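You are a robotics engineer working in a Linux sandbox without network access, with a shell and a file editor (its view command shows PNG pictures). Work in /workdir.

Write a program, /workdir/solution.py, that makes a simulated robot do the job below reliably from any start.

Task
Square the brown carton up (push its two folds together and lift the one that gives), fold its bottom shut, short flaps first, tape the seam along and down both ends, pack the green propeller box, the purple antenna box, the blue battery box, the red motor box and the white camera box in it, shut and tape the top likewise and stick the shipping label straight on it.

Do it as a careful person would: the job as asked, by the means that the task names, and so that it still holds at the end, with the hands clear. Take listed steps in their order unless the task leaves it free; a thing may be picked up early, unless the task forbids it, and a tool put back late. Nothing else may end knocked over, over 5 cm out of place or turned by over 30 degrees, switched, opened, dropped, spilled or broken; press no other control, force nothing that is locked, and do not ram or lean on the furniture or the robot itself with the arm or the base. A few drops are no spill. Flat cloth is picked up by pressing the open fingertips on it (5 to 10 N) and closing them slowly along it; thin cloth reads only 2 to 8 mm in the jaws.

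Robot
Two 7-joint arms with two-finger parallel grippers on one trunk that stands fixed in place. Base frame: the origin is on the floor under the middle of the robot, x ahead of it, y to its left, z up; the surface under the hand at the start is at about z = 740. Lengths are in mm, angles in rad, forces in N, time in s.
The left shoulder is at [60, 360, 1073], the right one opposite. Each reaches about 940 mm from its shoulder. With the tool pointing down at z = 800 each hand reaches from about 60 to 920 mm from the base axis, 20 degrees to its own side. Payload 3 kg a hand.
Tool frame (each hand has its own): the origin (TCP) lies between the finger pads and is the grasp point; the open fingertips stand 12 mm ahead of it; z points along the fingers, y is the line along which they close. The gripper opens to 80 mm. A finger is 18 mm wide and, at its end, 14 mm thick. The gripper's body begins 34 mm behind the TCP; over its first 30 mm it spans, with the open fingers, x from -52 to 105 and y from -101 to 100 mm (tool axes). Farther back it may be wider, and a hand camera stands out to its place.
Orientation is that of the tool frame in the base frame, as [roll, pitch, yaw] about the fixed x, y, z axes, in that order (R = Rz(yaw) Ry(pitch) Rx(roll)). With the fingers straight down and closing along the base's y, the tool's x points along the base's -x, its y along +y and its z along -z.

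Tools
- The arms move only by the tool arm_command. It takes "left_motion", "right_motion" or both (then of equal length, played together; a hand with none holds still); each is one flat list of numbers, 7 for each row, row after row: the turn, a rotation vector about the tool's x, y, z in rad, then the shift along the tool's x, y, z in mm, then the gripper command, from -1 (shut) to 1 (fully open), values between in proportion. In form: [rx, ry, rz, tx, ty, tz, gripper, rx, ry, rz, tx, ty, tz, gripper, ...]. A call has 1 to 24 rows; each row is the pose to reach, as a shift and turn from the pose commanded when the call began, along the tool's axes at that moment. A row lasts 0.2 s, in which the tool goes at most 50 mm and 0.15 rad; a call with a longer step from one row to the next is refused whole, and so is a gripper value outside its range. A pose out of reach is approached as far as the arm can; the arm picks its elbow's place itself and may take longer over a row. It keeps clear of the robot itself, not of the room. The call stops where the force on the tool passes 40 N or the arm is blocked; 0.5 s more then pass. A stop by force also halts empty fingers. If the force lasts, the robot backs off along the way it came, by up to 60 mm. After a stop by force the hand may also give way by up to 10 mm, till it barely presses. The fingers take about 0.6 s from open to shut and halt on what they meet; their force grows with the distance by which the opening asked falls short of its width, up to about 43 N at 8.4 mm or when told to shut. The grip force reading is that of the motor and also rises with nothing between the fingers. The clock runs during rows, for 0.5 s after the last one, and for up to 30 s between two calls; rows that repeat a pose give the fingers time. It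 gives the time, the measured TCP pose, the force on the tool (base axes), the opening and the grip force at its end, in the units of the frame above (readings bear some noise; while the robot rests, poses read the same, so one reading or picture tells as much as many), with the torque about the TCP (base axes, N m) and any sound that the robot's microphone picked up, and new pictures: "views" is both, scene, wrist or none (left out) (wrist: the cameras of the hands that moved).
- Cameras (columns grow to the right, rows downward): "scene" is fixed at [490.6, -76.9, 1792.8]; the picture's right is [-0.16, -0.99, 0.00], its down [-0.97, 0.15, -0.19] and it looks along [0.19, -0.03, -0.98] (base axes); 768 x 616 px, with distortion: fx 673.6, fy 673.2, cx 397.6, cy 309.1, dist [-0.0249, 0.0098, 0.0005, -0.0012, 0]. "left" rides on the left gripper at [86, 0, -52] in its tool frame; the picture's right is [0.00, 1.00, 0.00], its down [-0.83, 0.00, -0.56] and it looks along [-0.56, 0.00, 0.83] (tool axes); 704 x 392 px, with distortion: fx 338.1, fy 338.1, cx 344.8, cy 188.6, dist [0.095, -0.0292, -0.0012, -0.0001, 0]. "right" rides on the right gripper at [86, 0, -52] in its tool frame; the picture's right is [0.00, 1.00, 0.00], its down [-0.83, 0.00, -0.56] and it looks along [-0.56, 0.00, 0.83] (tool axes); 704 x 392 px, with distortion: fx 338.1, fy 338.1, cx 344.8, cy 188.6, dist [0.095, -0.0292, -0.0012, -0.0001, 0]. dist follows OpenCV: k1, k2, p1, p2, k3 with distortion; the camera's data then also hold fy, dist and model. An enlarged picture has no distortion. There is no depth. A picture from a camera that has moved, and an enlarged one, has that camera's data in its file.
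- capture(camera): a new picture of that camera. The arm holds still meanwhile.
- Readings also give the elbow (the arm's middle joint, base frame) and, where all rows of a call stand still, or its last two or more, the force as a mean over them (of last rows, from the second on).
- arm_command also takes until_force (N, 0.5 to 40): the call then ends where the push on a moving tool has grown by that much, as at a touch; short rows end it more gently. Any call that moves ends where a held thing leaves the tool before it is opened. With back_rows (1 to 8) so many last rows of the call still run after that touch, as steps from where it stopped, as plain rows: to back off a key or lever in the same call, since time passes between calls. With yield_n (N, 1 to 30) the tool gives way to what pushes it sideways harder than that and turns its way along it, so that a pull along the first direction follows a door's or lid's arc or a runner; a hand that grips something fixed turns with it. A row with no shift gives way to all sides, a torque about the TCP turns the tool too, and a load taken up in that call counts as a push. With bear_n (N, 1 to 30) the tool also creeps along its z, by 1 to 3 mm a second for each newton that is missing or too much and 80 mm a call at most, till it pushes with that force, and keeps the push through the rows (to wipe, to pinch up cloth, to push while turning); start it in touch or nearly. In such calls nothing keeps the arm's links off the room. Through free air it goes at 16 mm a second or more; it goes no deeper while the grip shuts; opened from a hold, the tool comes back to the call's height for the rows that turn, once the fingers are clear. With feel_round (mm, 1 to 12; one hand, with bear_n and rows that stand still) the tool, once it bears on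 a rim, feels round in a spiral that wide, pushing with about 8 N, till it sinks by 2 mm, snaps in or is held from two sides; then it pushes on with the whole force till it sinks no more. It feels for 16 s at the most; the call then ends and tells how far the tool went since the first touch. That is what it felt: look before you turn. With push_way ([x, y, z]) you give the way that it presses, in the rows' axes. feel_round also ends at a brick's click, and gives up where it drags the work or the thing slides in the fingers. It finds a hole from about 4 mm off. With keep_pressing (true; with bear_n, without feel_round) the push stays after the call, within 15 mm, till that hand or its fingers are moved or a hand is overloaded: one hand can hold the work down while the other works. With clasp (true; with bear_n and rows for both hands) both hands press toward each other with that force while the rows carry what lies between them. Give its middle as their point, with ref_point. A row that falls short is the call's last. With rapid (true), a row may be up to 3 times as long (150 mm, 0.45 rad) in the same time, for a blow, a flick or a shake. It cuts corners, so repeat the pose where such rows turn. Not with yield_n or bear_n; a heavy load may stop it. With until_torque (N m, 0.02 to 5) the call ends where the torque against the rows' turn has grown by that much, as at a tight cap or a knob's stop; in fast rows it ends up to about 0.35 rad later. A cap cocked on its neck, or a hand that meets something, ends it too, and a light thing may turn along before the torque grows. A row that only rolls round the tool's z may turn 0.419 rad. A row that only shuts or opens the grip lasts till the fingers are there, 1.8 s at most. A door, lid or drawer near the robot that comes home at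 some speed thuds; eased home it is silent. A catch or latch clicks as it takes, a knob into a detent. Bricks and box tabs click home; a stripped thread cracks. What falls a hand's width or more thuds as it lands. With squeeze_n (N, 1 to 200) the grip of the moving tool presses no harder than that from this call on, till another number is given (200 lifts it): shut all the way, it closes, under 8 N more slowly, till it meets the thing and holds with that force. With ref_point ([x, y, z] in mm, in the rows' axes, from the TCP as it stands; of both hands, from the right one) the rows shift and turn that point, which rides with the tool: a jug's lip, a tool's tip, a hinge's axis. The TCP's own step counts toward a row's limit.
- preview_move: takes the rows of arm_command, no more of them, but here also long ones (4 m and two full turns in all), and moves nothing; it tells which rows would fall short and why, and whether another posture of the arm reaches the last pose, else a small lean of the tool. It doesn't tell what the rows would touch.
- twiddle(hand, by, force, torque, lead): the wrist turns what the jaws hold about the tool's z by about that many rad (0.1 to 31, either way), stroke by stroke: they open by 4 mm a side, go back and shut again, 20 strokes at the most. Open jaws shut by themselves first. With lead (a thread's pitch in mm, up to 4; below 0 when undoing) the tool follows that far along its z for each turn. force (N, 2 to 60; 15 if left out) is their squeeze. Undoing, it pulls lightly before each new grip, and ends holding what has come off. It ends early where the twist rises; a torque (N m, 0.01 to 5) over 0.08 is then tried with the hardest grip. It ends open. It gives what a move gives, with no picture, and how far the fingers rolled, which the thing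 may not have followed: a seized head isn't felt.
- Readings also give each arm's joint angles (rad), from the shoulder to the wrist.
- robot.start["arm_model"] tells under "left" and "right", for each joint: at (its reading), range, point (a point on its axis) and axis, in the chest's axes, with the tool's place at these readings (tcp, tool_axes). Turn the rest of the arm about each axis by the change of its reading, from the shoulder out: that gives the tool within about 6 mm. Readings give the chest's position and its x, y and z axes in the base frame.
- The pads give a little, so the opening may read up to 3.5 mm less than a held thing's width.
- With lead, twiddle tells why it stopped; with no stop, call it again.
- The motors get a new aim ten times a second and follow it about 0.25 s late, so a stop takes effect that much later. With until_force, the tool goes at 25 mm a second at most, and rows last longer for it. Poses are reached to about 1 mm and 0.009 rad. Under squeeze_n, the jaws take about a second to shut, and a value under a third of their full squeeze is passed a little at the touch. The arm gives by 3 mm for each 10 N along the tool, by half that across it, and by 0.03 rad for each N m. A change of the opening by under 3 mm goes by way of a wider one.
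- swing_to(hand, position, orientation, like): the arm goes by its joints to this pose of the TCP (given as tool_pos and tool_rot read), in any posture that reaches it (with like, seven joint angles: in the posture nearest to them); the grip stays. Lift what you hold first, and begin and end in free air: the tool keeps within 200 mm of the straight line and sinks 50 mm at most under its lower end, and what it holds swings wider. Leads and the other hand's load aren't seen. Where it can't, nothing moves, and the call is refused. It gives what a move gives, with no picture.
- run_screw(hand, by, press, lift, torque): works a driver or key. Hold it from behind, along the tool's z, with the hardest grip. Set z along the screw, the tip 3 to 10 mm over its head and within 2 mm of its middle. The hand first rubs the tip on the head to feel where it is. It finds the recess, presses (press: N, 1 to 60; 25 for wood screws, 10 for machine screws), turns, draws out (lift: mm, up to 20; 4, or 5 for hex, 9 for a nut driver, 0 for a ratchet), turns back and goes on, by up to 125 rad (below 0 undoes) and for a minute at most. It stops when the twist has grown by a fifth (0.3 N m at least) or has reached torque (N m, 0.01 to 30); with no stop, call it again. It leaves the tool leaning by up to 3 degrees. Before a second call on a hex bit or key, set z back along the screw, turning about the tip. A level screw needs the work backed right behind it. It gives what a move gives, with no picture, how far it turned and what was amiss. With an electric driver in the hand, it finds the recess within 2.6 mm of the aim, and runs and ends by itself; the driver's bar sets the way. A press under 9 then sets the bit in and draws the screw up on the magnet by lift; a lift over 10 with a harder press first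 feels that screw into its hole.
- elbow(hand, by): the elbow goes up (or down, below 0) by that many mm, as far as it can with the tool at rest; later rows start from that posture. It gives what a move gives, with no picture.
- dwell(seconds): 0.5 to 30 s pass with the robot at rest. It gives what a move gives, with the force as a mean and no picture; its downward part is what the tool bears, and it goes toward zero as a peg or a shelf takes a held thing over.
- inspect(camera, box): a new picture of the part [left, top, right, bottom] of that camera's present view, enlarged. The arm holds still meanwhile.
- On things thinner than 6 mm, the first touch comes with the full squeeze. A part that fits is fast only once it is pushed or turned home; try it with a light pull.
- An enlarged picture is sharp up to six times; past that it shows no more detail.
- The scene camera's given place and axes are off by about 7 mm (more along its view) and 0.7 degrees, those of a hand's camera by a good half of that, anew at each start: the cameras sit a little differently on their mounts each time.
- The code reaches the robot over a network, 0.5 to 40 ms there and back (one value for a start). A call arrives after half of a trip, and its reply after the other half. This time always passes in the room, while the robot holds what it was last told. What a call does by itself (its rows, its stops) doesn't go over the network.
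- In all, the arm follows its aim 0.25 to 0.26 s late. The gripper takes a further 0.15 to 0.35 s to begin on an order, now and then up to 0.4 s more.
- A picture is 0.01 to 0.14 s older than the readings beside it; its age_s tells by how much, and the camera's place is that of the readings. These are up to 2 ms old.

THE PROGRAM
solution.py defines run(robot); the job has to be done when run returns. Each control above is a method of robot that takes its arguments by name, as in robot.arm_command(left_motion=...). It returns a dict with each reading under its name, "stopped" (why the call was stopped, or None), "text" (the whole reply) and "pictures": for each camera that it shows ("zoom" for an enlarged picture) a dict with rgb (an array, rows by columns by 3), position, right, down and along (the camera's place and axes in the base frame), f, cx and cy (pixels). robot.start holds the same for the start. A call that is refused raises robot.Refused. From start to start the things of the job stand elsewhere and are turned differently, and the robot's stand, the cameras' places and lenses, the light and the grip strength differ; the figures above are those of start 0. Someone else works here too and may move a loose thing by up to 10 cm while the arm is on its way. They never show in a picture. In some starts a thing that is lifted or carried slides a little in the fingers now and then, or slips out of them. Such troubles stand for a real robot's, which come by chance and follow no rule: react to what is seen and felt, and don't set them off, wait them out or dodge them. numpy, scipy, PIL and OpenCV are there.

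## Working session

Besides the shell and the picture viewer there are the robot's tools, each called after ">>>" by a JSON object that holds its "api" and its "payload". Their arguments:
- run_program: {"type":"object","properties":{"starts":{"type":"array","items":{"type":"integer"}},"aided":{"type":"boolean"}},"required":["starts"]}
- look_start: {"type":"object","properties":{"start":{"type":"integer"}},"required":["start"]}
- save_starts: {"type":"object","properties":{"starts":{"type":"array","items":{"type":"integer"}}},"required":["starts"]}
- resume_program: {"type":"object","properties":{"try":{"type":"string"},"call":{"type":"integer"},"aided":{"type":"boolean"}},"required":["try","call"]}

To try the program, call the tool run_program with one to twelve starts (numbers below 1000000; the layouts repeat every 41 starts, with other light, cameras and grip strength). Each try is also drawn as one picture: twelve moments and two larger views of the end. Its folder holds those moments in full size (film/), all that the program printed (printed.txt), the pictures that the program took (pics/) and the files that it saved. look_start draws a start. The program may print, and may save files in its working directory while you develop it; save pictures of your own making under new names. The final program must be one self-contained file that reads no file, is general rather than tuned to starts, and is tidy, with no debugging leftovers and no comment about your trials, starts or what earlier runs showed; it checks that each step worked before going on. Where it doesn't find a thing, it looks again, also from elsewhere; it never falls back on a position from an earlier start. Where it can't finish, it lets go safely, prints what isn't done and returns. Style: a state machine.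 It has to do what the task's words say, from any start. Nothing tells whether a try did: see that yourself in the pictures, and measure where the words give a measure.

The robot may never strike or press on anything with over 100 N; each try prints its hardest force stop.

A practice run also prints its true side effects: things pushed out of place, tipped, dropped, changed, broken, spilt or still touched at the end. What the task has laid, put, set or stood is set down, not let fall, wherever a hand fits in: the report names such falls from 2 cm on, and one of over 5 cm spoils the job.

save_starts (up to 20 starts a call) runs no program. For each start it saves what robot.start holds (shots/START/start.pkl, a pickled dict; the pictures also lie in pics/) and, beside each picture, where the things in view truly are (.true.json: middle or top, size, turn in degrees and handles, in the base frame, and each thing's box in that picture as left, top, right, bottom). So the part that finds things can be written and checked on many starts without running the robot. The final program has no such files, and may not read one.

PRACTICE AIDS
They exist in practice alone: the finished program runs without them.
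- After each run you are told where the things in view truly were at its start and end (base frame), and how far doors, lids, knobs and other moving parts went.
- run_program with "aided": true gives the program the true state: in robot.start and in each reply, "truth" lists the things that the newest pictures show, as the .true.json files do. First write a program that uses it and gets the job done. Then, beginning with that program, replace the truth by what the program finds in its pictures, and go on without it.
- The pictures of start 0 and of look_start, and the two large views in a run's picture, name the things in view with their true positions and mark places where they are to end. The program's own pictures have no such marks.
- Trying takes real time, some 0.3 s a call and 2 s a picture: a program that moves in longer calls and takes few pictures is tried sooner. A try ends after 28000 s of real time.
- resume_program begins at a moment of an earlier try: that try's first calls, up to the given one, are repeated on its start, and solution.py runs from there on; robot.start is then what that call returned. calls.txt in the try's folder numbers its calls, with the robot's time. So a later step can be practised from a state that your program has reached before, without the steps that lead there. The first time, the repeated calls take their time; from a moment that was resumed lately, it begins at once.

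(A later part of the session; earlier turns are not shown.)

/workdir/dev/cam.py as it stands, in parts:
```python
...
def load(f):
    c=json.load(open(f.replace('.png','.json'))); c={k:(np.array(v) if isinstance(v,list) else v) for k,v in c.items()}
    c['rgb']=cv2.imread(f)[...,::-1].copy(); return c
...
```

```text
truly, parts that move: brown carton left top flap turns from 90 (shut) to 0 (open) degrees: 0 at the start, 0 to 0 on the way, 0 at the end; brown carton front top flap turns from 90 (shut) to 0 (open) degrees: 0 at the start, 0 to 0 on the way, 0 at the end; brown carton left wall turns from 90 (shut) to 0 (open) degrees: 2 at the start, 2 to 2 on the way, 2 at the end; brown carton back top flap turns from 90 (shut) to 0 (open) degrees: 0 at the start, 0 to 0 on the way, 0 at the end; brown carton left bottom flap turns from 90 (shut) to 0 (open) degrees: 0 at the start, 0 to 0 on the way, 0 at the end; brown carton back wall turns from 90 (shut) to 0 (open) degrees: 178 at the start, 178 to 178 on the way, 178 at the end; brown carton right top flap turns from 90 (shut) to 0 (open) degrees: -0 at the start, -0 to -0 on the way, -0 at the end; brown carton right wall turns from 90 (shut) to 0 (open) degrees: 2 at the start, 2 to 2 on the way, 2 at the end
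 left [ 540.6  400.7 1130.7] err [0.6 0.7 0.7] F [0.2 0.6 0. ] op 80.0 q [ 0.01 -0.24 -0.04  2.18 -0.16  1.2  -1.54]
 right [ 540.2 -589.4 1132. ] err [0.2 0.6 2. ] F [ 0.2  0.4 -0.5] op 79.7 q [-0.05 -0.13 -0.34  2.06 -0.19  1.15 -1.89]
 left [ 540.3  129.  1129. ] err [ 0.3 -1.  -1. ] F [-0.6  0.6 -0.2] op 80.0 q [ 0.23 -0.04  0.25  1.96 -0.12  1.3  -1.05]
 right [ 539.9 -329.1 1126.6] err [-0.1  0.9 -3.4] F [-0.1 -0.7  0.8] op 79.7 q [ 0.15 -0.23 -0.04  2.18 -0.16  1.21 -1.39]

start 3: the program ran to its end; ended at 5 s after 7 calls; force stops 0; side effects: none; picture: runs/045_start3/film.png
truly, at the start (base frame, mm): brown carton middle [554.0, -208.0, 742.0], turned -163.0 degrees; green propeller box middle [689.0, -13.0, 752.0], turned -123.0 degrees; brown carton inside top [541.0, -166.0, 818.0], turned -163.0 degrees; purple antenna box middle [620.0, 94.0, 753.0], turned -82.0 degrees; blue battery box middle [452.0, -12.0, 756.0], turned 142.0 degrees; red motor box middle [441.0, 89.0, 757.0], turned 71.0 degrees; white camera box middle [520.0, 91.0, 756.0], turned 57.0 degrees; shipping label middle [804.0, 6.0, 815.0], turned -77.0 degrees; folded orange t-shirt middle [635.0, 303.0, 792.0], turned -90.0 degrees; folded orange t-shirt middle [635.0, 298.0, 771.0], turned -89.0 degrees; folded orange t-shirt middle [635.0, 303.0, 750.0], turned -91.0 degrees; brown carton back wall middle [411.0, -252.0, 751.0], turned to 178.0 degrees (shut 90.0, open 0.0); brown carton back bottom flap middle [385.0, -167.0, 751.0], turned to 0.0 degrees (shut 90.0, open 0.0); brown carton back top flap middle [437.0, -337.0, 751.0], turned to 0.0 degrees (shut 90.0, open 0.0); brown carton left wall middle [583.0, -200.0, 748.0], turned to 2.0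 degrees (shut 90.0, open 0.0); brown carton front bottom flap middle [528.0, -123.0, 742.0], turned to 0.0 degrees (shut 90.0, open 0.0)
truly, at the end (base frame, mm): green propeller box middle [689.0, -13.0, 752.0], turned -123.0 degrees; brown carton inside top [541.0, -166.0, 818.0], turned -163.0 degrees; purple antenna box middle [620.0, 94.0, 753.0], turned -82.0 degrees; blue battery box middle [452.0, -12.0, 756.0], turned 142.0 degrees; red motor box middle [441.0, 89.0, 757.0], turned 71.0 degrees; white camera box middle [520.0, 91.0, 756.0], turned 57.0 degrees; shipping label middle [804.0, 6.0, 815.0], turned -77.0 degrees; brown carton left top flap middle [608.0, -281.0, 748.0], turned to 0.0 degrees (shut 90.0, open 0.0); brown carton front top flap middle [580.0, -293.0, 742.0], turned to 0.0 degrees (shut 90.0, open 0.0); brown carton back top flap middle [437.0, -337.0, 751.0], turned to 0.0 degrees (shut 90.0, open 0.0); folded orange t-shirt middle [635.0, 303.0, 792.0], turned -90.0 degrees; red tape gun middle [581.0, -494.0, 769.0], turned -2.0 degrees; brown carton left wall middle [583.0, -200.0, 748.0], turned to 2.0 degrees (shut 90.0, open 0.0); brown carton back wall middle [411.0, -252.0, 751.0], turned to 178.0 degrees (shut 90.0, open 0.0); folded orange t-shirt middle [635.0, 298.0, 771.0], turned -89.0 degrees; folded orange t-shirt middle [635.0, 303.0, 750.0], turned -91.0 degrees
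truly, parts that move: brown carton back wall turns from 90 (shut) to 0 (open) degrees: 178 at the start, 178 to 178 on the way, 178 at the end; brown carton back bottom flap turns from 90 (shut) to 0 (open) degrees: 0 at the start, 0 to 0 on the way, 0 at the end; brown carton back top flap turns from 90 (shut) to 0 (open) degrees: 0 at the start, 0 to 0 on the way, 0 at the end; brown carton left wall turns from 90 (shut) to 0 (open) degrees: 2 at the start, 2 to 2 on the way, 2 at the end; brown carton front bottom flap turns from 90 (shut) to 0 (open) degrees: 0 at the start, 0 to 0 on the way, 0 at the end; brown carton left top flap turns from 90 (shut) to 0 (open) degrees: 0 at the start, 0 to 0 on the way, 0 at the end; brown carton front top flap turns from 90 (shut) to 0 (open) degrees: 0 at the start, 0 to 0 on the way, 0 at the end; brown carton right top flap turns from 90 (shut) to 0 (open) degrees: -0 at the start, -0 to -0 on the way, -0 at the end
 left [ 539.7  399.8 1130.4] err [-0.3 -0.2  0.4] F [-0.3 -0.6  0.6] op 80.0 q [ 0.07 -0.24 -0.1   2.19 -0.17  1.2  -1.54]
 right [ 541.3 -590.  1132.2] err [1.3 0.  2.2] F [-0.6  1.1  1. ] op 80.0 q [ 0.09 -0.13 -0.47  2.05 -0.2   1.16 -1.88]
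 left [ 541.6  129.9 1129.9] err [ 1.6 -0.1 -0.1] F [-0.6 -0.9 -0.3] op 80.0 q [ 0.29 -0.04  0.19  1.95 -0.12  1.3  -1.05]
 right [ 540.  -328.7 1125.6] err [ 0.   1.3 -4.4] F [-0.2 -0.2 -0.7] op 80.0 q [ 0.27 -0.23 -0.15  2.18 -0.18  1.21 -1.37]

start 4: the program ran to its end; ended at 5 s after 7 calls; force stops 0; side effects: none; picture: runs/045_start4/film.png
truly, at the start (base frame, mm): brown carton middle [631.0, -83.0, 742.0], turned -95.0 degrees; green propeller box middle [441.0, 260.0, 752.0], turned 121.0 degrees; brown carton inside top [586.0, -79.0, 818.0], turned -95.0 degrees; purple antenna box middle [665.0, 211.0, 753.0], turned -140.0 degrees; blue battery box middle [544.0, 102.0, 756.0], turned -52.0 degrees; red motor box middle [449.0, 84.0, 757.0], turned -40.0 degrees; white camera box middle [554.0, 205.0, 756.0], turned 20.0 degrees; shipping label middle [774.0, 178.0, 815.0], turned -71.0 degrees; brown carton back bottom flap middle [530.0, -225.0, 751.0], turned to 0.0 degrees (shut 90.0, open 0.0); brown carton back wall middle [619.0, -232.0, 751.0], turned to 178.0 degrees (shut 90.0, open 0.0); brown carton back top flap middle [707.0, -239.0, 751.0], turned to 0.0 degrees (shut 90.0, open 0.0); folded orange t-shirt middle [635.0, 453.0, 792.0], turned -90.0 degrees; brown carton front bottom flap middle [542.0, -76.0, 742.0], turned to 0.0 degrees (shut 90.0, open 0.0); folded orange t-shirt middle [635.0, 448.0, 771.0], turned -89.0 degrees; red tape gun middle [608.0, -436.0, 769.0], turned 11.0 degrees; brown carton left bottom flap middle [548.0, -46.0, 748.0], turned to 0.0 degrees (shut 90.0, open 0.0)
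truly, at the end (base frame, mm): brown carton middle [631.0, -83.0, 742.0], turned -95.0 degrees; green propeller box middle [441.0, 260.0, 752.0], turned 121.0 degrees; brown carton inside top [586.0, -79.0, 818.0], turned -95.0 degrees; purple antenna box middle [665.0, 211.0, 753.0], turned -140.0 degrees; blue battery box middle [544.0, 102.0, 756.0], turned -52.0 degrees; red motor box middle [449.0, 84.0, 757.0], turned -40.0 degrees; white camera box middle [554.0, 205.0, 756.0], turned 20.0 degrees; shipping label middle [774.0, 178.0, 815.0], turned -71.0 degrees; red tape gun middle [608.0, -436.0, 769.0], turned 11.0 degrees; brown carton right bottom flap middle [532.0, -256.0, 744.0], turned to -0.0 degrees (shut 90.0, open 0.0); brown carton back bottom flap middle [530.0, -225.0, 751.0], turned to 0.0 degrees (shut 90.0, open 0.0); brown carton right wall middle [616.0, -263.0, 744.0], turned to 2.0 degrees (shut 90.0, open 0.0); brown carton back wall middle [619.0, -232.0, 751.0], turned to 178.0 degrees (shut 90.0, open 0.0); brown carton right top flap middle [701.0, -269.0, 744.0], turned to -0.0 degrees (shut 90.0, open 0.0); brown carton left bottom flap middle [548.0, -46.0, 748.0], turned to 0.0 degrees (shut 90.0, open 0.0); brown carton back top flap middle [707.0, -239.0, 751.0], turned to 0.0 degrees (shut 90.0, open 0.0)
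truly, parts that move: brown carton back bottom flap turns from 90 (shut) to 0 (open) degrees: 0 at the start, 0 to 0 on the way, 0 at the end; brown carton back wall turns from 90 (shut) to 0 (open) degrees: 178 at the start, 178 to 178 on the way, 178 at the end; brown carton back top flap turns from 90 (shut) to 0 (open) degrees: 0 at the start, 0 to 0 on the way, 0 at the end; brown carton front bottom flap turns from 90 (shut) to 0 (open) degrees: 0 at the start, 0 to 0 on the way, 0 at the end; brown carton left bottom flap turns from 90 (shut) to 0 (open) degrees: 0 at the start, 0 to 0 on the way, 0 at the end; brown carton right bottom flap turns from 90 (shut) to 0 (open) degrees: -0 at the start, -0 to -0 on the way, -0 at the end; brown carton right wall turns from 90 (shut) to 0 (open) degrees: 2 at the start, 2 to 2 on the way, 2 at the end; brown carton right top flap turns from 90 (shut) to 0 (open) degrees: -0 at the start, -0 to -0 on the way, -0 at the end
 left [ 539.8  400.1 1129.9] err [-0.2  0.1 -0.1] F [ 0.4 -0.1  0. ] op 80.3 q [ 0.06 -0.24 -0.09  2.19 -0.17  1.19 -1.54]
 right [ 539.4 -590.9 1133.3] err [-0.6 -0.9  3.3] F [ 1.7 -0.3  0.1] op 80.0 q [-0.07 -0.12 -0.32  2.06 -0.18  1.15 -1.9 ]
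 left [ 541.   127.5 1127.4] err [ 1.  -2.5 -2.6] F [-0.2  0.1 -0.3] op 80.3 q [ 0.28 -0.03  0.21  1.95 -0.12  1.3  -1.04]
 right [ 539.3 -329.5 1122.9] err [-0.7  0.5 -7.1] F [0.1 0.8 0.4] op 80.0 q [ 0.13 -0.23 -0.02  2.19 -0.15  1.2  -1.4 ]

start 5: the program ran to its end; ended at 5 s after 7 calls; force stops 0; side effects: none; picture: runs/045_start5/film.png
truly, at the start (base frame, mm): brown carton middle [700.0, -110.0, 742.0], turned -91.0 degrees; green propeller box middle [795.0, 134.0, 752.0], turned -75.0 degrees; brown carton inside top [656.0, -109.0, 818.0], turned -91.0 degrees; purple antenna box middle [669.0, 179.0, 753.0], turned -159.0 degrees; blue battery box middle [626.0, 76.0, 756.0], turned 52.0 degrees; red motor box middle [595.0, 190.0, 757.0], turned -119.0 degrees; white camera box middle [764.0, 53.0, 756.0], turned 95.0 degrees; shipping label middle [927.0, 133.0, 815.0], turned -55.0 degrees; brown carton back bottom flap middle [608.0, -258.0, 751.0], turned to 0.0 degrees (shut 90.0, open 0.0); brown carton front bottom flap middle [611.0, -108.0, 742.0], turned to 0.0 degrees (shut 90.0, open 0.0); brown carton back wall middle [697.0, -260.0, 751.0], turned to 178.0 degrees (shut 90.0, open 0.0); brown carton left bottom flap middle [616.0, -78.0, 748.0], turned to 0.0 degrees (shut 90.0, open 0.0); brown carton left wall middle [701.0, -80.0, 748.0], turned to 2.0 degrees (shut 90.0, open 0.0); brown carton back top flap middle [786.0, -262.0, 751.0], turned to 0.0 degrees (shut 90.0, open 0.0); red tape gun middle [722.0, -464.0, 769.0], turned -4.0 degrees; brown carton front top flap middle [789.0, -112.0, 742.0], turned to 0.0 degrees (shut 90.0, open 0.0)
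truly, at the end (base frame, mm): brown carton middle [700.0, -110.0, 742.0], turned -91.0 degrees; green propeller box middle [795.0, 134.0, 752.0], turned -75.0 degrees; brown carton inside top [656.0, -109.0, 818.0], turned -91.0 degrees; purple antenna box middle [669.0, 179.0, 753.0], turned -159.0 degrees; blue battery box middle [626.0, 76.0, 756.0], turned 52.0 degrees; red motor box middle [595.0, 190.0, 757.0], turned -119.0 degrees; white camera box middle [764.0, 53.0, 756.0], turned 95.0 degrees; shipping label middle [927.0, 133.0, 815.0], turned -55.0 degrees; brown carton back bottom flap middle [608.0, -258.0, 751.0], turned to 0.0 degrees (shut 90.0, open 0.0); brown carton right bottom flap middle [611.0, -288.0, 744.0], turned to -0.0 degrees (shut 90.0, open 0.0); brown carton back wall middle [697.0, -260.0, 751.0], turned to 178.0 degrees (shut 90.0, open 0.0); brown carton right wall middle [696.0, -290.0, 744.0], turned to 2.0 degrees (shut 90.0, open 0.0); red tape gun middle [722.0, -464.0, 769.0], turned -4.0 degrees; brown carton left bottom flap middle [616.0, -78.0, 748.0], turned to 0.0 degrees (shut 90.0, open 0.0); brown carton front bottom flap middle [611.0, -108.0, 742.0], turned to 0.0 degrees (shut 90.0, open 0.0)
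truly, parts that move: brown carton back bottom flap turns from 90 (shut) to 0 (open) degrees: 0 at the start, 0 to 0 on the way, 0 at the end; brown carton front bottom flap turns from 90 (shut) to 0 (open) degrees: 0 at the start, 0 to 0 on the way, 0 at the end; brown carton back wall turns from 90 (shut) to 0 (open) degrees: 178 at the start, 178 to 178 on the way, 178 at the end; brown carton left bottom flap turns from 90 (shut) to 0 (open) degrees: 0 at the start, 0 to 0 on the way, 0 at the end; brown carton left wall turns from 90 (shut) to 0 (open) degrees: 2 at the start, 2 to 2 on the way, 2 at the end; brown carton back top flap turns from 90 (shut) to 0 (open) degrees: 0 at the start, 0 to 0 on the way, 0 at the end; brown carton front top flap turns from 90 (shut) to 0 (open) degrees: 0 at the start, 0 to 0 on the way, 0 at the end; brown carton right bottom flap turns from 90 (shut) to 0 (open) degrees: -0 at the start, -0 to -0 on the way, -0 at the end
 left [ 540.5  400.3 1129.9] err [ 0.5  0.3 -0.1] F [0.3 0.3 0. ] op 80.1 q [ 0.18 -0.24 -0.2   2.19 -0.2   1.2  -1.51]
 right [ 540.9 -591.3 1132.3] err [ 0.9 -1.3  2.3] F [-0.2  0.7  0. ] op 79.7 q [ 0.01 -0.12 -0.4   2.06 -0.19  1.15 -1.89]
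 left [ 538.9  127.3 1130.1] err [-1.1 -2.7  0.1] F [ 0.3 -0.4  0.1] op 80.1 q [ 0.39 -0.04  0.1   1.95 -0.12  1.3  -1.04]
 right [ 541.5 -328.1 1127.3] err [ 1.5  1.9 -2.7] F [-0.2 -0.4  0.7] op 79.7 q [ 0.2  -0.22 -0.08  2.17 -0.17  1.22 -1.38]

start 6: the program ran to its end; ended at 6 s after 7 calls; force stops 0; side effects: none; picture: runs/045_start6/film.png
truly, at the start (base frame, mm): green propeller box middle [786.0, -232.0, 752.0], turned 6.0 degrees; brown carton inside top [598.0, -229.0, 818.0], turned 176.0 degrees; purple antenna box middle [767.0, 82.0, 753.0], turned 96.0 degrees; blue battery box middle [721.0, -19.0, 756.0], turned -106.0 degrees; red motor box middle [544.0, -91.0, 757.0], turned 87.0 degrees; white camera box middle [615.0, 46.0, 756.0], turned -76.0 degrees; shipping label middle [854.0, -23.0, 815.0], turned -91.0 degrees; brown carton back wall middle [446.0, -264.0, 751.0], turned to 178.0 degrees (shut 90.0, open 0.0); folded orange t-shirt middle [735.0, 253.0, 792.0], turned -90.0 degrees; brown carton back bottom flap middle [452.0, -175.0, 751.0], turned to 0.0 degrees (shut 90.0, open 0.0); folded orange t-shirt middle [735.0, 248.0, 771.0], turned -89.0 degrees; brown carton back top flap middle [440.0, -352.0, 751.0], turned to 0.0 degrees (shut 90.0, open 0.0); folded orange t-shirt middle [735.0, 254.0, 750.0], turned -91.0 degrees; brown carton left wall middle [625.0, -275.0, 748.0], turned to 2.0 degrees (shut 90.0, open 0.0); brown carton front bottom flap middle [601.0, -185.0, 742.0], turned to 0.0 degrees (shut 90.0, open 0.0); brown carton front top flap middle [589.0, -362.0, 742.0], turned to 0.0 degrees (shut 90.0, open 0.0)
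truly, at the end (base frame, mm): green propeller box middle [786.0, -232.0, 752.0], turned 6.0 degrees; brown carton inside top [598.0, -229.0, 818.0], turned 176.0 degrees; purple antenna box middle [767.0, 82.0, 753.0], turned 96.0 degrees; blue battery box middle [721.0, -19.0, 756.0], turned -106.0 degrees; red motor box middle [544.0, -91.0, 757.0], turned 87.0 degrees; white camera box middle [615.0, 46.0, 756.0], turned -76.0 degrees; shipping label middle [854.0, -23.0, 815.0], turned -91.0 degrees; brown carton left top flap middle [620.0, -360.0, 748.0], turned to 0.0 degrees (shut 90.0, open 0.0); brown carton back top flap middle [440.0, -352.0, 751.0], turned to 0.0 degrees (shut 90.0, open 0.0); brown carton front top flap middle [589.0, -362.0, 742.0], turned to 0.0 degrees (shut 90.0, open 0.0); brown carton left wall middle [625.0, -275.0, 748.0], turned to 2.0 degrees (shut 90.0, open 0.0); brown carton back wall middle [446.0, -264.0, 751.0], turned to 178.0 degrees (shut 90.0, open 0.0); folded orange t-shirt middle [735.0, 253.0, 792.0], turned -90.0 degrees; brown carton left bottom flap middle [631.0, -191.0, 748.0], turned to 0.0 degrees (shut 90.0, open 0.0); folded orange t-shirt middle [735.0, 248.0, 771.0], turned -89.0 degrees; brown carton back bottom flap middle [452.0, -175.0, 751.0], turned to 0.0 degrees (shut 90.0, open 0.0)
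truly, parts that move: brown carton back wall turns from 90 (shut) to 0 (open) degrees: 178 at the start, 178 to 178 on the way, 178 at the end; brown carton back bottom flap turns from 90 (shut) to 0 (open) degrees: 0 at the start, 0 to 0 on the way, 0 at the end; brown carton back top flap turns from 90 (shut) to 0 (open) degrees: 0 at the start, 0 to 0 on the way, 0 at the end; brown carton left wall turns from 90 (shut) to 0 (open) degrees: 2 at the start, 2 to 2 on the way, 2 at the end; brown carton front bottom flap turns from 90 (shut) to 0 (open) degrees: 0 at the start, 0 to 0 on the way, 0 at the end; brown carton front top flap turns from 90 (shut) to 0 (open) degrees: 0 at the start, 0 to 0 on the way, 0 at the end; brown carton left top flap turns from 90 (shut) to 0 (open) degrees: 0 at the start, 0 to 0 on the way, 0 at the end; brown carton right top flap turns from 90 (shut) to 0 (open) degrees: -0 at the start, -0 to -0 on the way, -0 at the end
 left [ 539.8  399.9 1129.3] err [-0.2 -0.1 -0.7] F [0.  0.4 0.3] op 80.0 q [ 0.07 -0.24 -0.09  2.19 -0.17  1.19 -1.53]
 right [ 538.6 -592.6 1128.3] err [-1.4 -2.6 -1.7] F [-0.5 -0.3  0. ] op 80.2 q [ 0.02 -0.13 -0.41  2.07 -0.2   1.14 -1.88]
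 left [ 542.8  129.4 1129.4] err [ 2.8 -0.6 -0.6] F [-0.3 -1.5 -0.3] op 80.0 q [ 0.28 -0.04  0.2   1.95 -0.12  1.3  -1.05]
 right [ 538.6 -331.4 1134.4] err [-1.4 -1.4  4.4] F [0.2 0.2 0.8] op 80.2 q [ 0.21 -0.24 -0.09  2.17 -0.17  1.23 -1.39]

start 7: the program ran to its end; ended at 6 s after 7 calls; force stops 0; side effects: none; picture: runs/045_start7/film.png
truly, at the start (base frame, mm): brown carton middle [640.0, -178.0, 742.0], turned -64.0 degrees; green propeller box middle [668.0, 95.0, 752.0], turned -103.0 degrees; brown carton inside top [600.0, -198.0, 818.0], turned -64.0 degrees; purple antenna box middle [592.0, 2.0, 753.0], turned -171.0 degrees; blue battery box middle [745.0, 3.0, 756.0], turned 24.0 degrees; red motor box middle [721.0, 168.0, 757.0], turned -92.0 degrees; white camera box middle [544.0, 145.0, 756.0], turned -69.0 degrees; shipping label middle [879.0, 62.0, 815.0], turned -87.0 degrees; brown carton back bottom flap middle [626.0, -352.0, 751.0], turned to 0.0 degrees (shut 90.0, open 0.0); folded orange t-shirt middle [735.0, 353.0, 792.0], turned -90.0 degrees; brown carton back wall middle [706.0, -313.0, 751.0], turned to 178.0 degrees (shut 90.0, open 0.0); brown carton front bottom flap middle [560.0, -217.0, 742.0], turned to 0.0 degrees (shut 90.0, open 0.0); folded orange t-shirt middle [735.0, 348.0, 771.0], turned -89.0 degrees; brown carton left bottom flap middle [551.0, -188.0, 748.0], turned to 0.0 degrees (shut 90.0, open 0.0); folded orange t-shirt middle [735.0, 354.0, 750.0], turned -91.0 degrees; brown carton left wall middle [627.0, -151.0, 748.0], turned to 2.0 degrees (shut 90.0, open 0.0)
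truly, at the end (base frame, mm): brown carton middle [640.0, -178.0, 742.0], turned -64.0 degrees; green propeller box middle [668.0, 95.0, 752.0], turned -103.0 degrees; brown carton inside top [600.0, -198.0, 818.0], turned -64.0 degrees; purple antenna box middle [592.0, 2.0, 753.0], turned -171.0 degrees; blue battery box middle [745.0, 3.0, 756.0], turned 24.0 degrees; red motor box middle [721.0, 168.0, 757.0], turned -92.0 degrees; white camera box middle [544.0, 145.0, 756.0], turned -69.0 degrees; shipping label middle [879.0, 62.0, 815.0], turned -87.0 degrees; brown carton back bottom flap middle [626.0, -352.0, 751.0], turned to 0.0 degrees (shut 90.0, open 0.0); brown carton front bottom flap middle [560.0, -217.0, 742.0], turned to 0.0 degrees (shut 90.0, open 0.0); brown carton left bottom flap middle [551.0, -188.0, 748.0], turned to 0.0 degrees (shut 90.0, open 0.0); brown carton back wall middle [706.0, -313.0, 751.0], turned to 178.0 degrees (shut 90.0, open 0.0); brown carton left wall middle [627.0, -151.0, 748.0], turned to 2.0 degrees (shut 90.0, open 0.0)
truly, parts that move: brown carton back bottom flap turns from 90 (shut) to 0 (open) degrees: 0 at the start, 0 to 0 on the way, 0 at the end; brown carton back wall turns from 90 (shut) to 0 (open) degrees: 178 at the start, 178 to 178 on the way, 178 at the end; brown carton front bottom flap turns from 90 (shut) to 0 (open) degrees: 0 at the start, 0 to 0 on the way, 0 at the end; brown carton left bottom flap turns from 90 (shut) to 0 (open) degrees: 0 at the start, 0 to 0 on the way, 0 at the end; brown carton left wall turns from 90 (shut) to 0 (open) degrees: 2 at the start, 2 to 2 on the way, 2 at the end; brown carton right bottom flap turns from 90 (shut) to 0 (open) degrees: -0 at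 the start, -0 to -0 on the way, -0 at the end; brown carton right wall turns from 90 (shut) to 0 (open) degrees: 2 at the start, 2 to 2 on the way, 2 at the end
 left [ 540.4  399.4 1129.7] err [ 0.4 -0.6 -0.3] F [1.1 0.3 0.7] op 79.9 q [ 0.09 -0.24 -0.11  2.19 -0.18  1.2  -1.52]
 right [ 539.7 -591.4 1130.1] err [-0.3 -1.4  0.1] F [ 0.1 -0.2  0. ] op 80.0 q [-0.13 -0.12 -0.27  2.06 -0.17  1.15 -1.9 ]
 left [ 538.7  130.1 1130.3] err [-1.3  0.1  0.3] F [ 0.5  0.1 -0.4] op 79.9 q [ 0.3  -0.05  0.18  1.96 -0.12  1.29 -1.05]
 right [ 539.4 -330.2 1129.3] err [-0.6 -0.2 -0.7] F [ 0.6 -0.6 -0.6] op 80.0 q [ 0.08 -0.23  0.03  2.18 -0.14  1.21 -1.41]

start 8: the program ran to its end; ended at 6 s after 7 calls; force stops 0; side effects: none; picture: runs/045_start8/film.png
truly, at the start (base frame, mm): green propeller box middle [651.0, -9.0, 752.0], turned 68.0 degrees; brown carton inside top [539.0, -151.0, 818.0], turned -179.0 degrees; purple antenna box middle [594.0, 162.0, 753.0], turned 94.0 degrees; blue battery box middle [531.0, 5.0, 756.0], turned -15.0 degrees; red motor box middle [428.0, -16.0, 757.0], turned 173.0 degrees; white camera box middle [485.0, 111.0, 756.0], turned -164.0 degrees; shipping label middle [767.0, 87.0, 815.0], turned -95.0 degrees; brown carton left wall middle [569.0, -196.0, 748.0], turned to 2.0 degrees (shut 90.0, open 0.0); brown carton left top flap middle [570.0, -280.0, 748.0], turned to 0.0 degrees (shut 90.0, open 0.0); brown carton front top flap middle [540.0, -285.0, 742.0], turned to 0.0 degrees (shut 90.0, open 0.0); brown carton back wall middle [389.0, -198.0, 751.0], turned to 178.0 degrees (shut 90.0, open 0.0); brown carton left bottom flap middle [568.0, -111.0, 748.0], turned to 0.0 degrees (shut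 90.0, open 0.0); brown carton back top flap middle [390.0, -286.0, 751.0], turned to 0.0 degrees (shut 90.0, open 0.0); brown carton front bottom flap middle [538.0, -107.0, 742.0], turned to 0.0 degrees (shut 90.0, open 0.0); folded orange t-shirt middle [635.0, 353.0, 792.0], turned -90.0 degrees; brown carton back bottom flap middle [388.0, -109.0, 751.0], turned to 0.0 degrees (shut 90.0, open 0.0)
truly, at the end (base frame, mm): green propeller box middle [651.0, -9.0, 752.0], turned 68.0 degrees; brown carton inside top [539.0, -151.0, 818.0], turned -179.0 degrees; purple antenna box middle [594.0, 162.0, 753.0], turned 94.0 degrees; blue battery box middle [531.0, 5.0, 756.0], turned -15.0 degrees; red motor box middle [428.0, -16.0, 757.0], turned 173.0 degrees; white camera box middle [485.0, 111.0, 756.0], turned -164.0 degrees; shipping label middle [767.0, 87.0, 815.0], turned -95.0 degrees; brown carton left top flap middle [570.0, -280.0, 748.0], turned to 0.0 degrees (shut 90.0, open 0.0); brown carton front top flap middle [540.0, -285.0, 742.0], turned to 0.0 degrees (shut 90.0, open 0.0); brown carton left wall middle [569.0, -196.0, 748.0], turned to 2.0 degrees (shut 90.0, open 0.0); brown carton back top flap middle [390.0, -286.0, 751.0], turned to 0.0 degrees (shut 90.0, open 0.0); folded orange t-shirt middle [635.0, 353.0, 792.0], turned -90.0 degrees; brown carton back wall middle [389.0, -198.0, 751.0], turned to 178.0 degrees (shut 90.0, open 0.0); folded orange t-shirt middle [635.0, 348.0, 771.0], turned -89.0 degrees; brown carton left bottom flap middle [568.0, -111.0, 748.0], turned to 0.0 degrees (shut 90.0, open 0.0); label feeder middle [800.0, 83.0, 777.0], turned -95.0 degrees
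truly, parts that move: brown carton left wall turns from 90 (shut) to 0 (open) degrees: 2 at the start, 2 to 2 on the way, 2 at the end; brown carton left top flap turns from 90 (shut) to 0 (open) degrees: 0 at the start, 0 to 0 on the way, 0 at the end; brown carton front top flap turns from 90 (shut) to 0 (open) degrees: 0 at the start, 0 to 0 on the way, 0 at the end; brown carton back wall turns from 90 (shut) to 0 (open) degrees: 178 at the start, 178 to 178 on the way, 178 at the end; brown carton left bottom flap turns from 90 (shut) to 0 (open) degrees: 0 at the start, 0 to 0 on the way, 0 at the end; brown carton back top flap turns from 90 (shut) to 0 (open) degrees: 0 at the start, 0 to 0 on the way, 0 at the end; brown carton front bottom flap turns from 90 (shut) to 0 (open) degrees: 0 at the start, 0 to 0 on the way, 0 at the end; brown carton back bottom flap turns from 90 (shut) to 0 (open) degrees: 0 at the start, 0 to 0 on the way, 0 at the end
 left [ 539.7  401.  1129.9] err [-0.3  1.  -0.1] F [ 0.5 -0.9  0.8] op 80.2 q [ 0.14 -0.25 -0.16  2.19 -0.19  1.2  -1.52]
 right [ 537.6 -590.2 1131.7] err [-2.4 -0.2  1.7] F [-0.7  0.1 -0.4] op 79.9 q [ 0.01 -0.13 -0.39  2.07 -0.2   1.15 -1.89]
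 left [ 541.1  129.1 1131.2] err [ 1.1 -0.9  1.2] F [-0.2 -0.6 -0.2] op 80.2 q [ 0.35 -0.04  0.14  1.95 -0.12  1.3  -1.05]
 right [ 542.6 -329.6 1128.2] err [ 2.6  0.4 -1.8] F [ 1.  -0.3 -0.4] op 79.9 q [ 0.2  -0.23 -0.08  2.17 -0.17  1.21 -1.38]

start 9: the program ran to its end; ended at 6 s after 7 calls; force stops 0; side effects: none; picture: runs/045_start9/film.png
truly, at the start (base frame, mm): brown carton middle [713.0, -180.0, 742.0], turned -83.0 degrees; green propeller box middle [527.0, -60.0, 752.0], turned 106.0 degrees; brown carton inside top [669.0, -185.0, 818.0], turned -83.0 degrees; purple antenna box middle [641.0, 121.0, 753.0], turned -100.0 degrees; blue battery box middle [685.0, -21.0, 756.0], turned -94.0 degrees; red motor box middle [622.0, 43.0, 757.0], turned -76.0 degrees; white camera box middle [540.0, 78.0, 756.0], turned -10.0 degrees; shipping label middle [801.0, 53.0, 815.0], turned -88.0 degrees; folded orange t-shirt middle [685.0, 303.0, 792.0], turned -90.0 degrees; folded orange t-shirt middle [685.0, 298.0, 771.0], turned -89.0 degrees; folded orange t-shirt middle [685.0, 303.0, 750.0], turned -91.0 degrees; brown carton back bottom flap middle [642.0, -339.0, 751.0], turned to 0.0 degrees (shut 90.0, open 0.0); brown carton front bottom flap middle [625.0, -190.0, 742.0], turned to 0.0 degrees (shut 90.0, open 0.0); brown carton left bottom flap middle [625.0, -160.0, 748.0], turned to 0.0 degrees (shut 90.0, open 0.0); label feeder middle [834.0, 54.0, 777.0], turned -88.0 degrees; brown carton back wall middle [730.0, -329.0, 751.0], turned to 178.0 degrees (shut 90.0, open 0.0)
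truly, at the end (base frame, mm): brown carton middle [713.0, -180.0, 742.0], turned -83.0 degrees; green propeller box middle [527.0, -60.0, 752.0], turned 106.0 degrees; brown carton inside top [669.0, -185.0, 818.0], turned -83.0 degrees; purple antenna box middle [641.0, 121.0, 753.0], turned -100.0 degrees; blue battery box middle [685.0, -21.0, 756.0], turned -94.0 degrees; red motor box middle [622.0, 43.0, 757.0], turned -76.0 degrees; white camera box middle [540.0, 78.0, 756.0], turned -10.0 degrees; shipping label middle [801.0, 53.0, 815.0], turned -88.0 degrees; brown carton back bottom flap middle [642.0, -339.0, 751.0], turned to 0.0 degrees (shut 90.0, open 0.0); folded orange t-shirt middle [685.0, 303.0, 792.0], turned -90.0 degrees; brown carton front bottom flap middle [625.0, -190.0, 742.0], turned to 0.0 degrees (shut 90.0, open 0.0); brown carton back wall middle [730.0, -329.0, 751.0], turned to 178.0 degrees (shut 90.0, open 0.0); folded orange t-shirt middle [685.0, 298.0, 771.0], turned -89.0 degrees; brown carton left bottom flap middle [625.0, -160.0, 748.0], turned to 0.0 degrees (shut 90.0, open 0.0); folded orange t-shirt middle [685.0, 303.0, 750.0], turned -91.0 degrees
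truly, parts that move: brown carton back bottom flap turns from 90 (shut) to 0 (open) degrees: 0 at the start, 0 to 0 on the way, 0 at the end; brown carton front bottom flap turns from 90 (shut) to 0 (open) degrees: 0 at the start, 0 to 0 on the way, 0 at the end; brown carton left bottom flap turns from 90 (shut) to 0 (open) degrees: 0 at the start, 0 to 0 on the way, 0 at the end; brown carton back wall turns from 90 (shut) to 0 (open) degrees: 178 at the start, 178 to 178 on the way, 178 at the end; brown carton right bottom flap turns from 90 (shut) to 0 (open) degrees: -0 at the start, -0 to -0 on the way, -0 at the end; brown carton right wall turns from 90 (shut) to 0 (open) degrees: 2 at the start, 2 to 2 on the way, 2 at the end
 left [ 539.2  399.4 1129.5] err [-0.8 -0.6 -0.5] F [-0.5  0.  -0.1] op 80.0 q [ 0.06 -0.24 -0.08  2.19 -0.17  1.2  -1.53]
 right [ 540.2 -589.7 1130.3] err [0.2 0.3 0.3] F [0.5 0.  0.7] op 80.0 q [ 0.01 -0.12 -0.4   2.06 -0.19  1.15 -1.89]
 left [ 537.5  131.6 1131.2] err [-2.5  1.6  1.2] F [ 0.2 -0.2 -0.5] op 80.0 q [ 0.27 -0.06  0.21  1.97 -0.12  1.29 -1.05]
 right [ 545.3 -330.6 1127.9] err [ 5.3 -0.6 -2.1] F [-0.3  0.5  0.2] op 80.0 q [ 0.2  -0.22 -0.08  2.16 -0.17  1.22 -1.38]

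start 10: the program ran to its end; ended at 6 s after 7 calls; force stops 0; side effects: none; picture: runs/045_start10/film.png
truly, at the start (base frame, mm): brown carton middle [606.0, -146.0, 742.0], turned -83.0 degrees; green propeller box middle [439.0, 158.0, 752.0], turned -68.0 degrees; brown carton inside top [562.0, -151.0, 818.0], turned -83.0 degrees; purple antenna box middle [574.0, 217.0, 753.0], turned 83.0 degrees; blue battery box middle [684.0, 34.0, 756.0], turned 32.0 degrees; red motor box middle [686.0, 132.0, 757.0], turned 99.0 degrees; white camera box middle [535.0, 108.0, 756.0], turned 104.0 degrees; shipping label middle [799.0, 154.0, 815.0], turned -75.0 degrees; folded orange t-shirt middle [685.0, 403.0, 792.0], turned -90.0 degrees; folded orange t-shirt middle [685.0, 398.0, 771.0], turned -89.0 degrees; folded orange t-shirt middle [685.0, 404.0, 750.0], turned -91.0 degrees; brown carton back bottom flap middle [536.0, -305.0, 751.0], turned to 0.0 degrees (shut 90.0, open 0.0); brown carton front bottom flap middle [518.0, -156.0, 742.0], turned to 0.0 degrees (shut 90.0, open 0.0); brown carton left bottom flap middle [519.0, -126.0, 748.0], turned to 0.0 degrees (shut 90.0, open 0.0); label feeder middle [831.0, 163.0, 777.0], turned -75.0 degrees; brown carton right bottom flap middle [543.0, -335.0, 744.0], turned to -0.0 degrees (shut 90.0, open 0.0)
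truly, at the end (base frame, mm): brown carton middle [606.0, -146.0, 742.0], turned -83.0 degrees; green propeller box middle [439.0, 158.0, 752.0], turned -68.0 degrees; brown carton inside top [562.0, -151.0, 818.0], turned -83.0 degrees; purple antenna box middle [574.0, 217.0, 753.0], turned 83.0 degrees; blue battery box middle [684.0, 34.0, 756.0], turned 32.0 degrees; red motor box middle [686.0, 132.0, 757.0], turned 99.0 degrees; white camera box middle [535.0, 108.0, 756.0], turned 104.0 degrees; shipping label middle [799.0, 154.0, 815.0], turned -75.0 degrees; brown carton back bottom flap middle [536.0, -305.0, 751.0], turned to 0.0 degrees (shut 90.0, open 0.0); brown carton right bottom flap middle [543.0, -335.0, 744.0], turned to -0.0 degrees (shut 90.0, open 0.0); brown carton back wall middle [624.0, -295.0, 751.0], turned to 178.0 degrees (shut 90.0, open 0.0); brown carton right wall middle [628.0, -325.0, 744.0], turned to 2.0 degrees (shut 90.0, open 0.0); brown carton back top flap middle [712.0, -284.0, 751.0], turned to 0.0 degrees (shut 90.0, open 0.0); brown carton right top flap middle [712.0, -315.0, 744.0], turned to -0.0 degrees (shut 90.0, open 0.0); brown carton front bottom flap middle [518.0, -156.0, 742.0], turned to 0.0 degrees (shut 90.0, open 0.0); brown carton left bottom flap middle [519.0, -126.0, 748.0], turned to 0.0 degrees (shut 90.0, open 0.0)
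truly, parts that move: brown carton back bottom flap turns from 90 (shut) to 0 (open) degrees: 0 at the start, 0 to 0 on the way, 0 at the end; brown carton front bottom flap turns from 90 (shut) to 0 (open) degrees: 0 at the start, 0 to 0 on the way, 0 at the end; brown carton left bottom flap turns from 90 (shut) to 0 (open) degrees: 0 at the start, 0 to 0 on the way, 0 at the end; brown carton right bottom flap turns from 90 (shut) to 0 (open) degrees: -0 at the start, -0 to -0 on the way, -0 at the end; brown carton back wall turns from 90 (shut) to 0 (open) degrees: 178 at the start, 178 to 178 on the way, 178 at the end; brown carton right wall turns from 90 (shut) to 0 (open) degrees: 2 at the start, 2 to 2 on the way, 2 at the end; brown carton back top flap turns from 90 (shut) to 0 (open) degrees: 0 at the start, 0 to 0 on the way, 0 at the end; brown carton right top flap turns from 90 (shut) to 0 (open) degrees: -0 at the start, -0 to -0 on the way, -0 at the end
 left [ 540.1  399.5 1129.9] err [ 0.1 -0.5 -0.1] F [-0.2 -0.3  0.1] op 80.0 q [ 0.06 -0.24 -0.08  2.19 -0.17  1.19 -1.54]
 right [ 539.3 -590.8 1129.5] err [-0.7 -0.8 -0.5] F [-0.1 -0.8  0.7] op 79.7 q [ 0.07 -0.13 -0.46  2.06 -0.21  1.15 -1.88]
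 left [ 541.3  129.9 1129.2] err [ 1.3 -0.1 -0.8] F [0.2 1.  0.1] op 80.0 q [ 0.27 -0.04  0.21  1.95 -0.12  1.3  -1.05]
 right [ 540.9 -329.6 1131.1] err [0.9 0.4 1.1] F [ 0.5 -0.3  0.4] op 79.7 q [ 0.27 -0.23 -0.14  2.17 -0.18  1.22 -1.38]

start 11: the program ran to its end; ended at 6 s after 7 calls; force stops 0; side effects: none; picture: runs/045_start11/film.png
truly, at the start (base frame, mm): brown carton middle [633.0, -281.0, 742.0], turned -74.0 degrees; green propeller box middle [687.0, 57.0, 752.0], turned -88.0 degrees; brown carton inside top [590.0, -293.0, 818.0], turned -74.0 degrees; purple antenna box middle [577.0, 123.0, 753.0], turned -112.0 degrees; blue battery box middle [693.0, 126.0, 756.0], turned 83.0 degrees; red motor box middle [579.0, 49.0, 757.0], turned 178.0 degrees; white camera box middle [640.0, -106.0, 756.0], turned -146.0 degrees; shipping label middle [805.0, 27.0, 815.0], turned -64.0 degrees; folded orange t-shirt middle [685.0, 303.0, 792.0], turned -90.0 degrees; folded orange t-shirt middle [685.0, 298.0, 771.0], turned -89.0 degrees; folded orange t-shirt middle [685.0, 304.0, 750.0], turned -91.0 degrees; label feeder middle [834.0, 42.0, 777.0], turned -64.0 degrees; brown carton back bottom flap middle [588.0, -449.0, 751.0], turned to 0.0 degrees (shut 90.0, open 0.0); brown carton back wall middle [674.0, -425.0, 751.0], turned to 178.0 degrees (shut 90.0, open 0.0); brown carton front bottom flap middle [547.0, -305.0, 742.0], turned to 0.0 degrees (shut 90.0, open 0.0); brown carton left bottom flap middle [543.0, -275.0, 748.0], turned to 0.0 degrees (shut 90.0, open 0.0)
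truly, at the end (base frame, mm): brown carton middle [633.0, -281.0, 742.0], turned -74.0 degrees; green propeller box middle [687.0, 57.0, 752.0], turned -88.0 degrees; brown carton inside top [590.0, -293.0, 818.0], turned -74.0 degrees; purple antenna box middle [577.0, 123.0, 753.0], turned -112.0 degrees; blue battery box middle [693.0, 126.0, 756.0], turned 83.0 degrees; red motor box middle [579.0, 49.0, 757.0], turned 178.0 degrees; white camera box middle [640.0, -106.0, 756.0], turned -146.0 degrees; shipping label middle [805.0, 27.0, 815.0], turned -64.0 degrees; brown carton left bottom flap middle [543.0, -275.0, 748.0], turned to 0.0 degrees (shut 90.0, open 0.0); brown carton front bottom flap middle [547.0, -305.0, 742.0], turned to 0.0 degrees (shut 90.0, open 0.0); brown carton left wall middle [625.0, -252.0, 748.0], turned to 2.0 degrees (shut 90.0, open 0.0); brown carton back bottom flap middle [588.0, -449.0, 751.0], turned to 0.0 degrees (shut 90.0, open 0.0); folded orange t-shirt middle [685.0, 303.0, 792.0], turned -90.0 degrees; brown carton back wall middle [674.0, -425.0, 751.0], turned to 178.0 degrees (shut 90.0, open 0.0); folded orange t-shirt middle [685.0, 298.0, 771.0], turned -89.0 degrees; brown carton left top flap middle [707.0, -229.0, 748.0], turned to 0.0 degrees (shut 90.0, open 0.0)
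truly, parts that move: brown carton back bottom flap turns from 90 (shut) to 0 (open) degrees: 0 at the start, 0 to 0 on the way, 0 at the end; brown carton back wall turns from 90 (shut) to 0 (open) degrees: 178 at the start, 178 to 178 on the way, 178 at the end; brown carton front bottom flap turns from 90 (shut) to 0 (open) degrees: 0 at the start, 0 to 0 on the way, 0 at the end; brown carton left bottom flap turns from 90 (shut) to 0 (open) degrees: 0 at the start, 0 to 0 on the way, 0 at the end; brown carton right bottom flap turns from 90 (shut) to 0 (open) degrees: -0 at the start, -0 to -0 on the way, -0 at the end; brown carton right wall turns from 90 (shut) to 0 (open) degrees: 2 at the start, 2 to 2 on the way, 2 at the end; brown carton left wall turns from 90 (shut) to 0 (open) degrees: 2 at the start, 2 to 2 on the way, 2 at the end; brown carton left top flap turns from 90 (shut) to 0 (open) degrees: 0 at the start, 0 to 0 on the way, 0 at the end
 left [ 540.2  400.3 1130.4] err [0.2 0.3 0.4] F [ 1.1  0.6 -1.4] op 79.9 q [ 0.03 -0.24 -0.06  2.19 -0.16  1.19 -1.54]
 right [ 540.5 -590.2 1129.5] err [ 0.5 -0.2 -0.5] F [-0.4 -0.6 -1.3] op 80.2 q [-0.18 -0.12 -0.22  2.06 -0.17  1.14 -1.91]
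 left [ 539.9  127.3 1129.3] err [-0.1 -2.7 -0.7] F [ 0.2 -1.1  0.2] op 79.9 q [ 0.25 -0.04  0.24  1.96 -0.12  1.29 -1.04]
 right [ 541.1 -329.6 1128.2] err [ 1.1  0.4 -1.8] F [-0.1  0.2 -0.3] op 80.2 q [ 0.04 -0.23  0.07  2.17 -0.13  1.22 -1.42]
```

```bash
cd /workdir; ls runs | tail -13
```

```text
044_start21
045_start0
045_start1
045_start10
045_start11
045_start2
045_start3
045_start4
045_start5
045_start6
045_start7
045_start8
045_start9
```

```bash
cd /workdir; for d in runs/045_start*; do stat -c '%y %n' $d/survey.pkl | cut -c12-19,36-; done | sort | tr '\n' ' '; python3 - <<'EOF'
import pickle,cv2,numpy as np
ims=[]
for s in (1,5,10):
    d=pickle.load(open(f'runs/045_start{s}/survey.pkl','rb'))
    row=[cv2.resize(d[k][0]['rgb'][...,::-1],(int(d[k][0]['rgb'].shape[1]*260/d[k][0]['rgb'].shape[0]),260),interpolation=cv2.INTER_AREA) for k in ('scene','left','right','left2','right2')]
    ims.append(np.hstack(row))
cv2.imwrite('dev/v.png',np.vstack(ims))
EOF
```

```text
19:38:17 runs/045_start9/survey.pkl 19:38:18 runs/045_start11/survey.pkl 19:38:18 runs/045_start2/survey.pkl 19:38:20 runs/045_start10/survey.pkl 19:39:03 runs/045_start1/survey.pkl 19:39:06 runs/045_start8/survey.pkl 19:39:08 runs/045_start7/survey.pkl 19:39:10 runs/045_start0/survey.pkl 19:39:46 runs/045_start4/survey.pkl 19:39:47 runs/045_start5/survey.pkl 19:39:48 runs/045_start6/survey.pkl 19:39:51 runs/045_start3/survey.pkl 
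```

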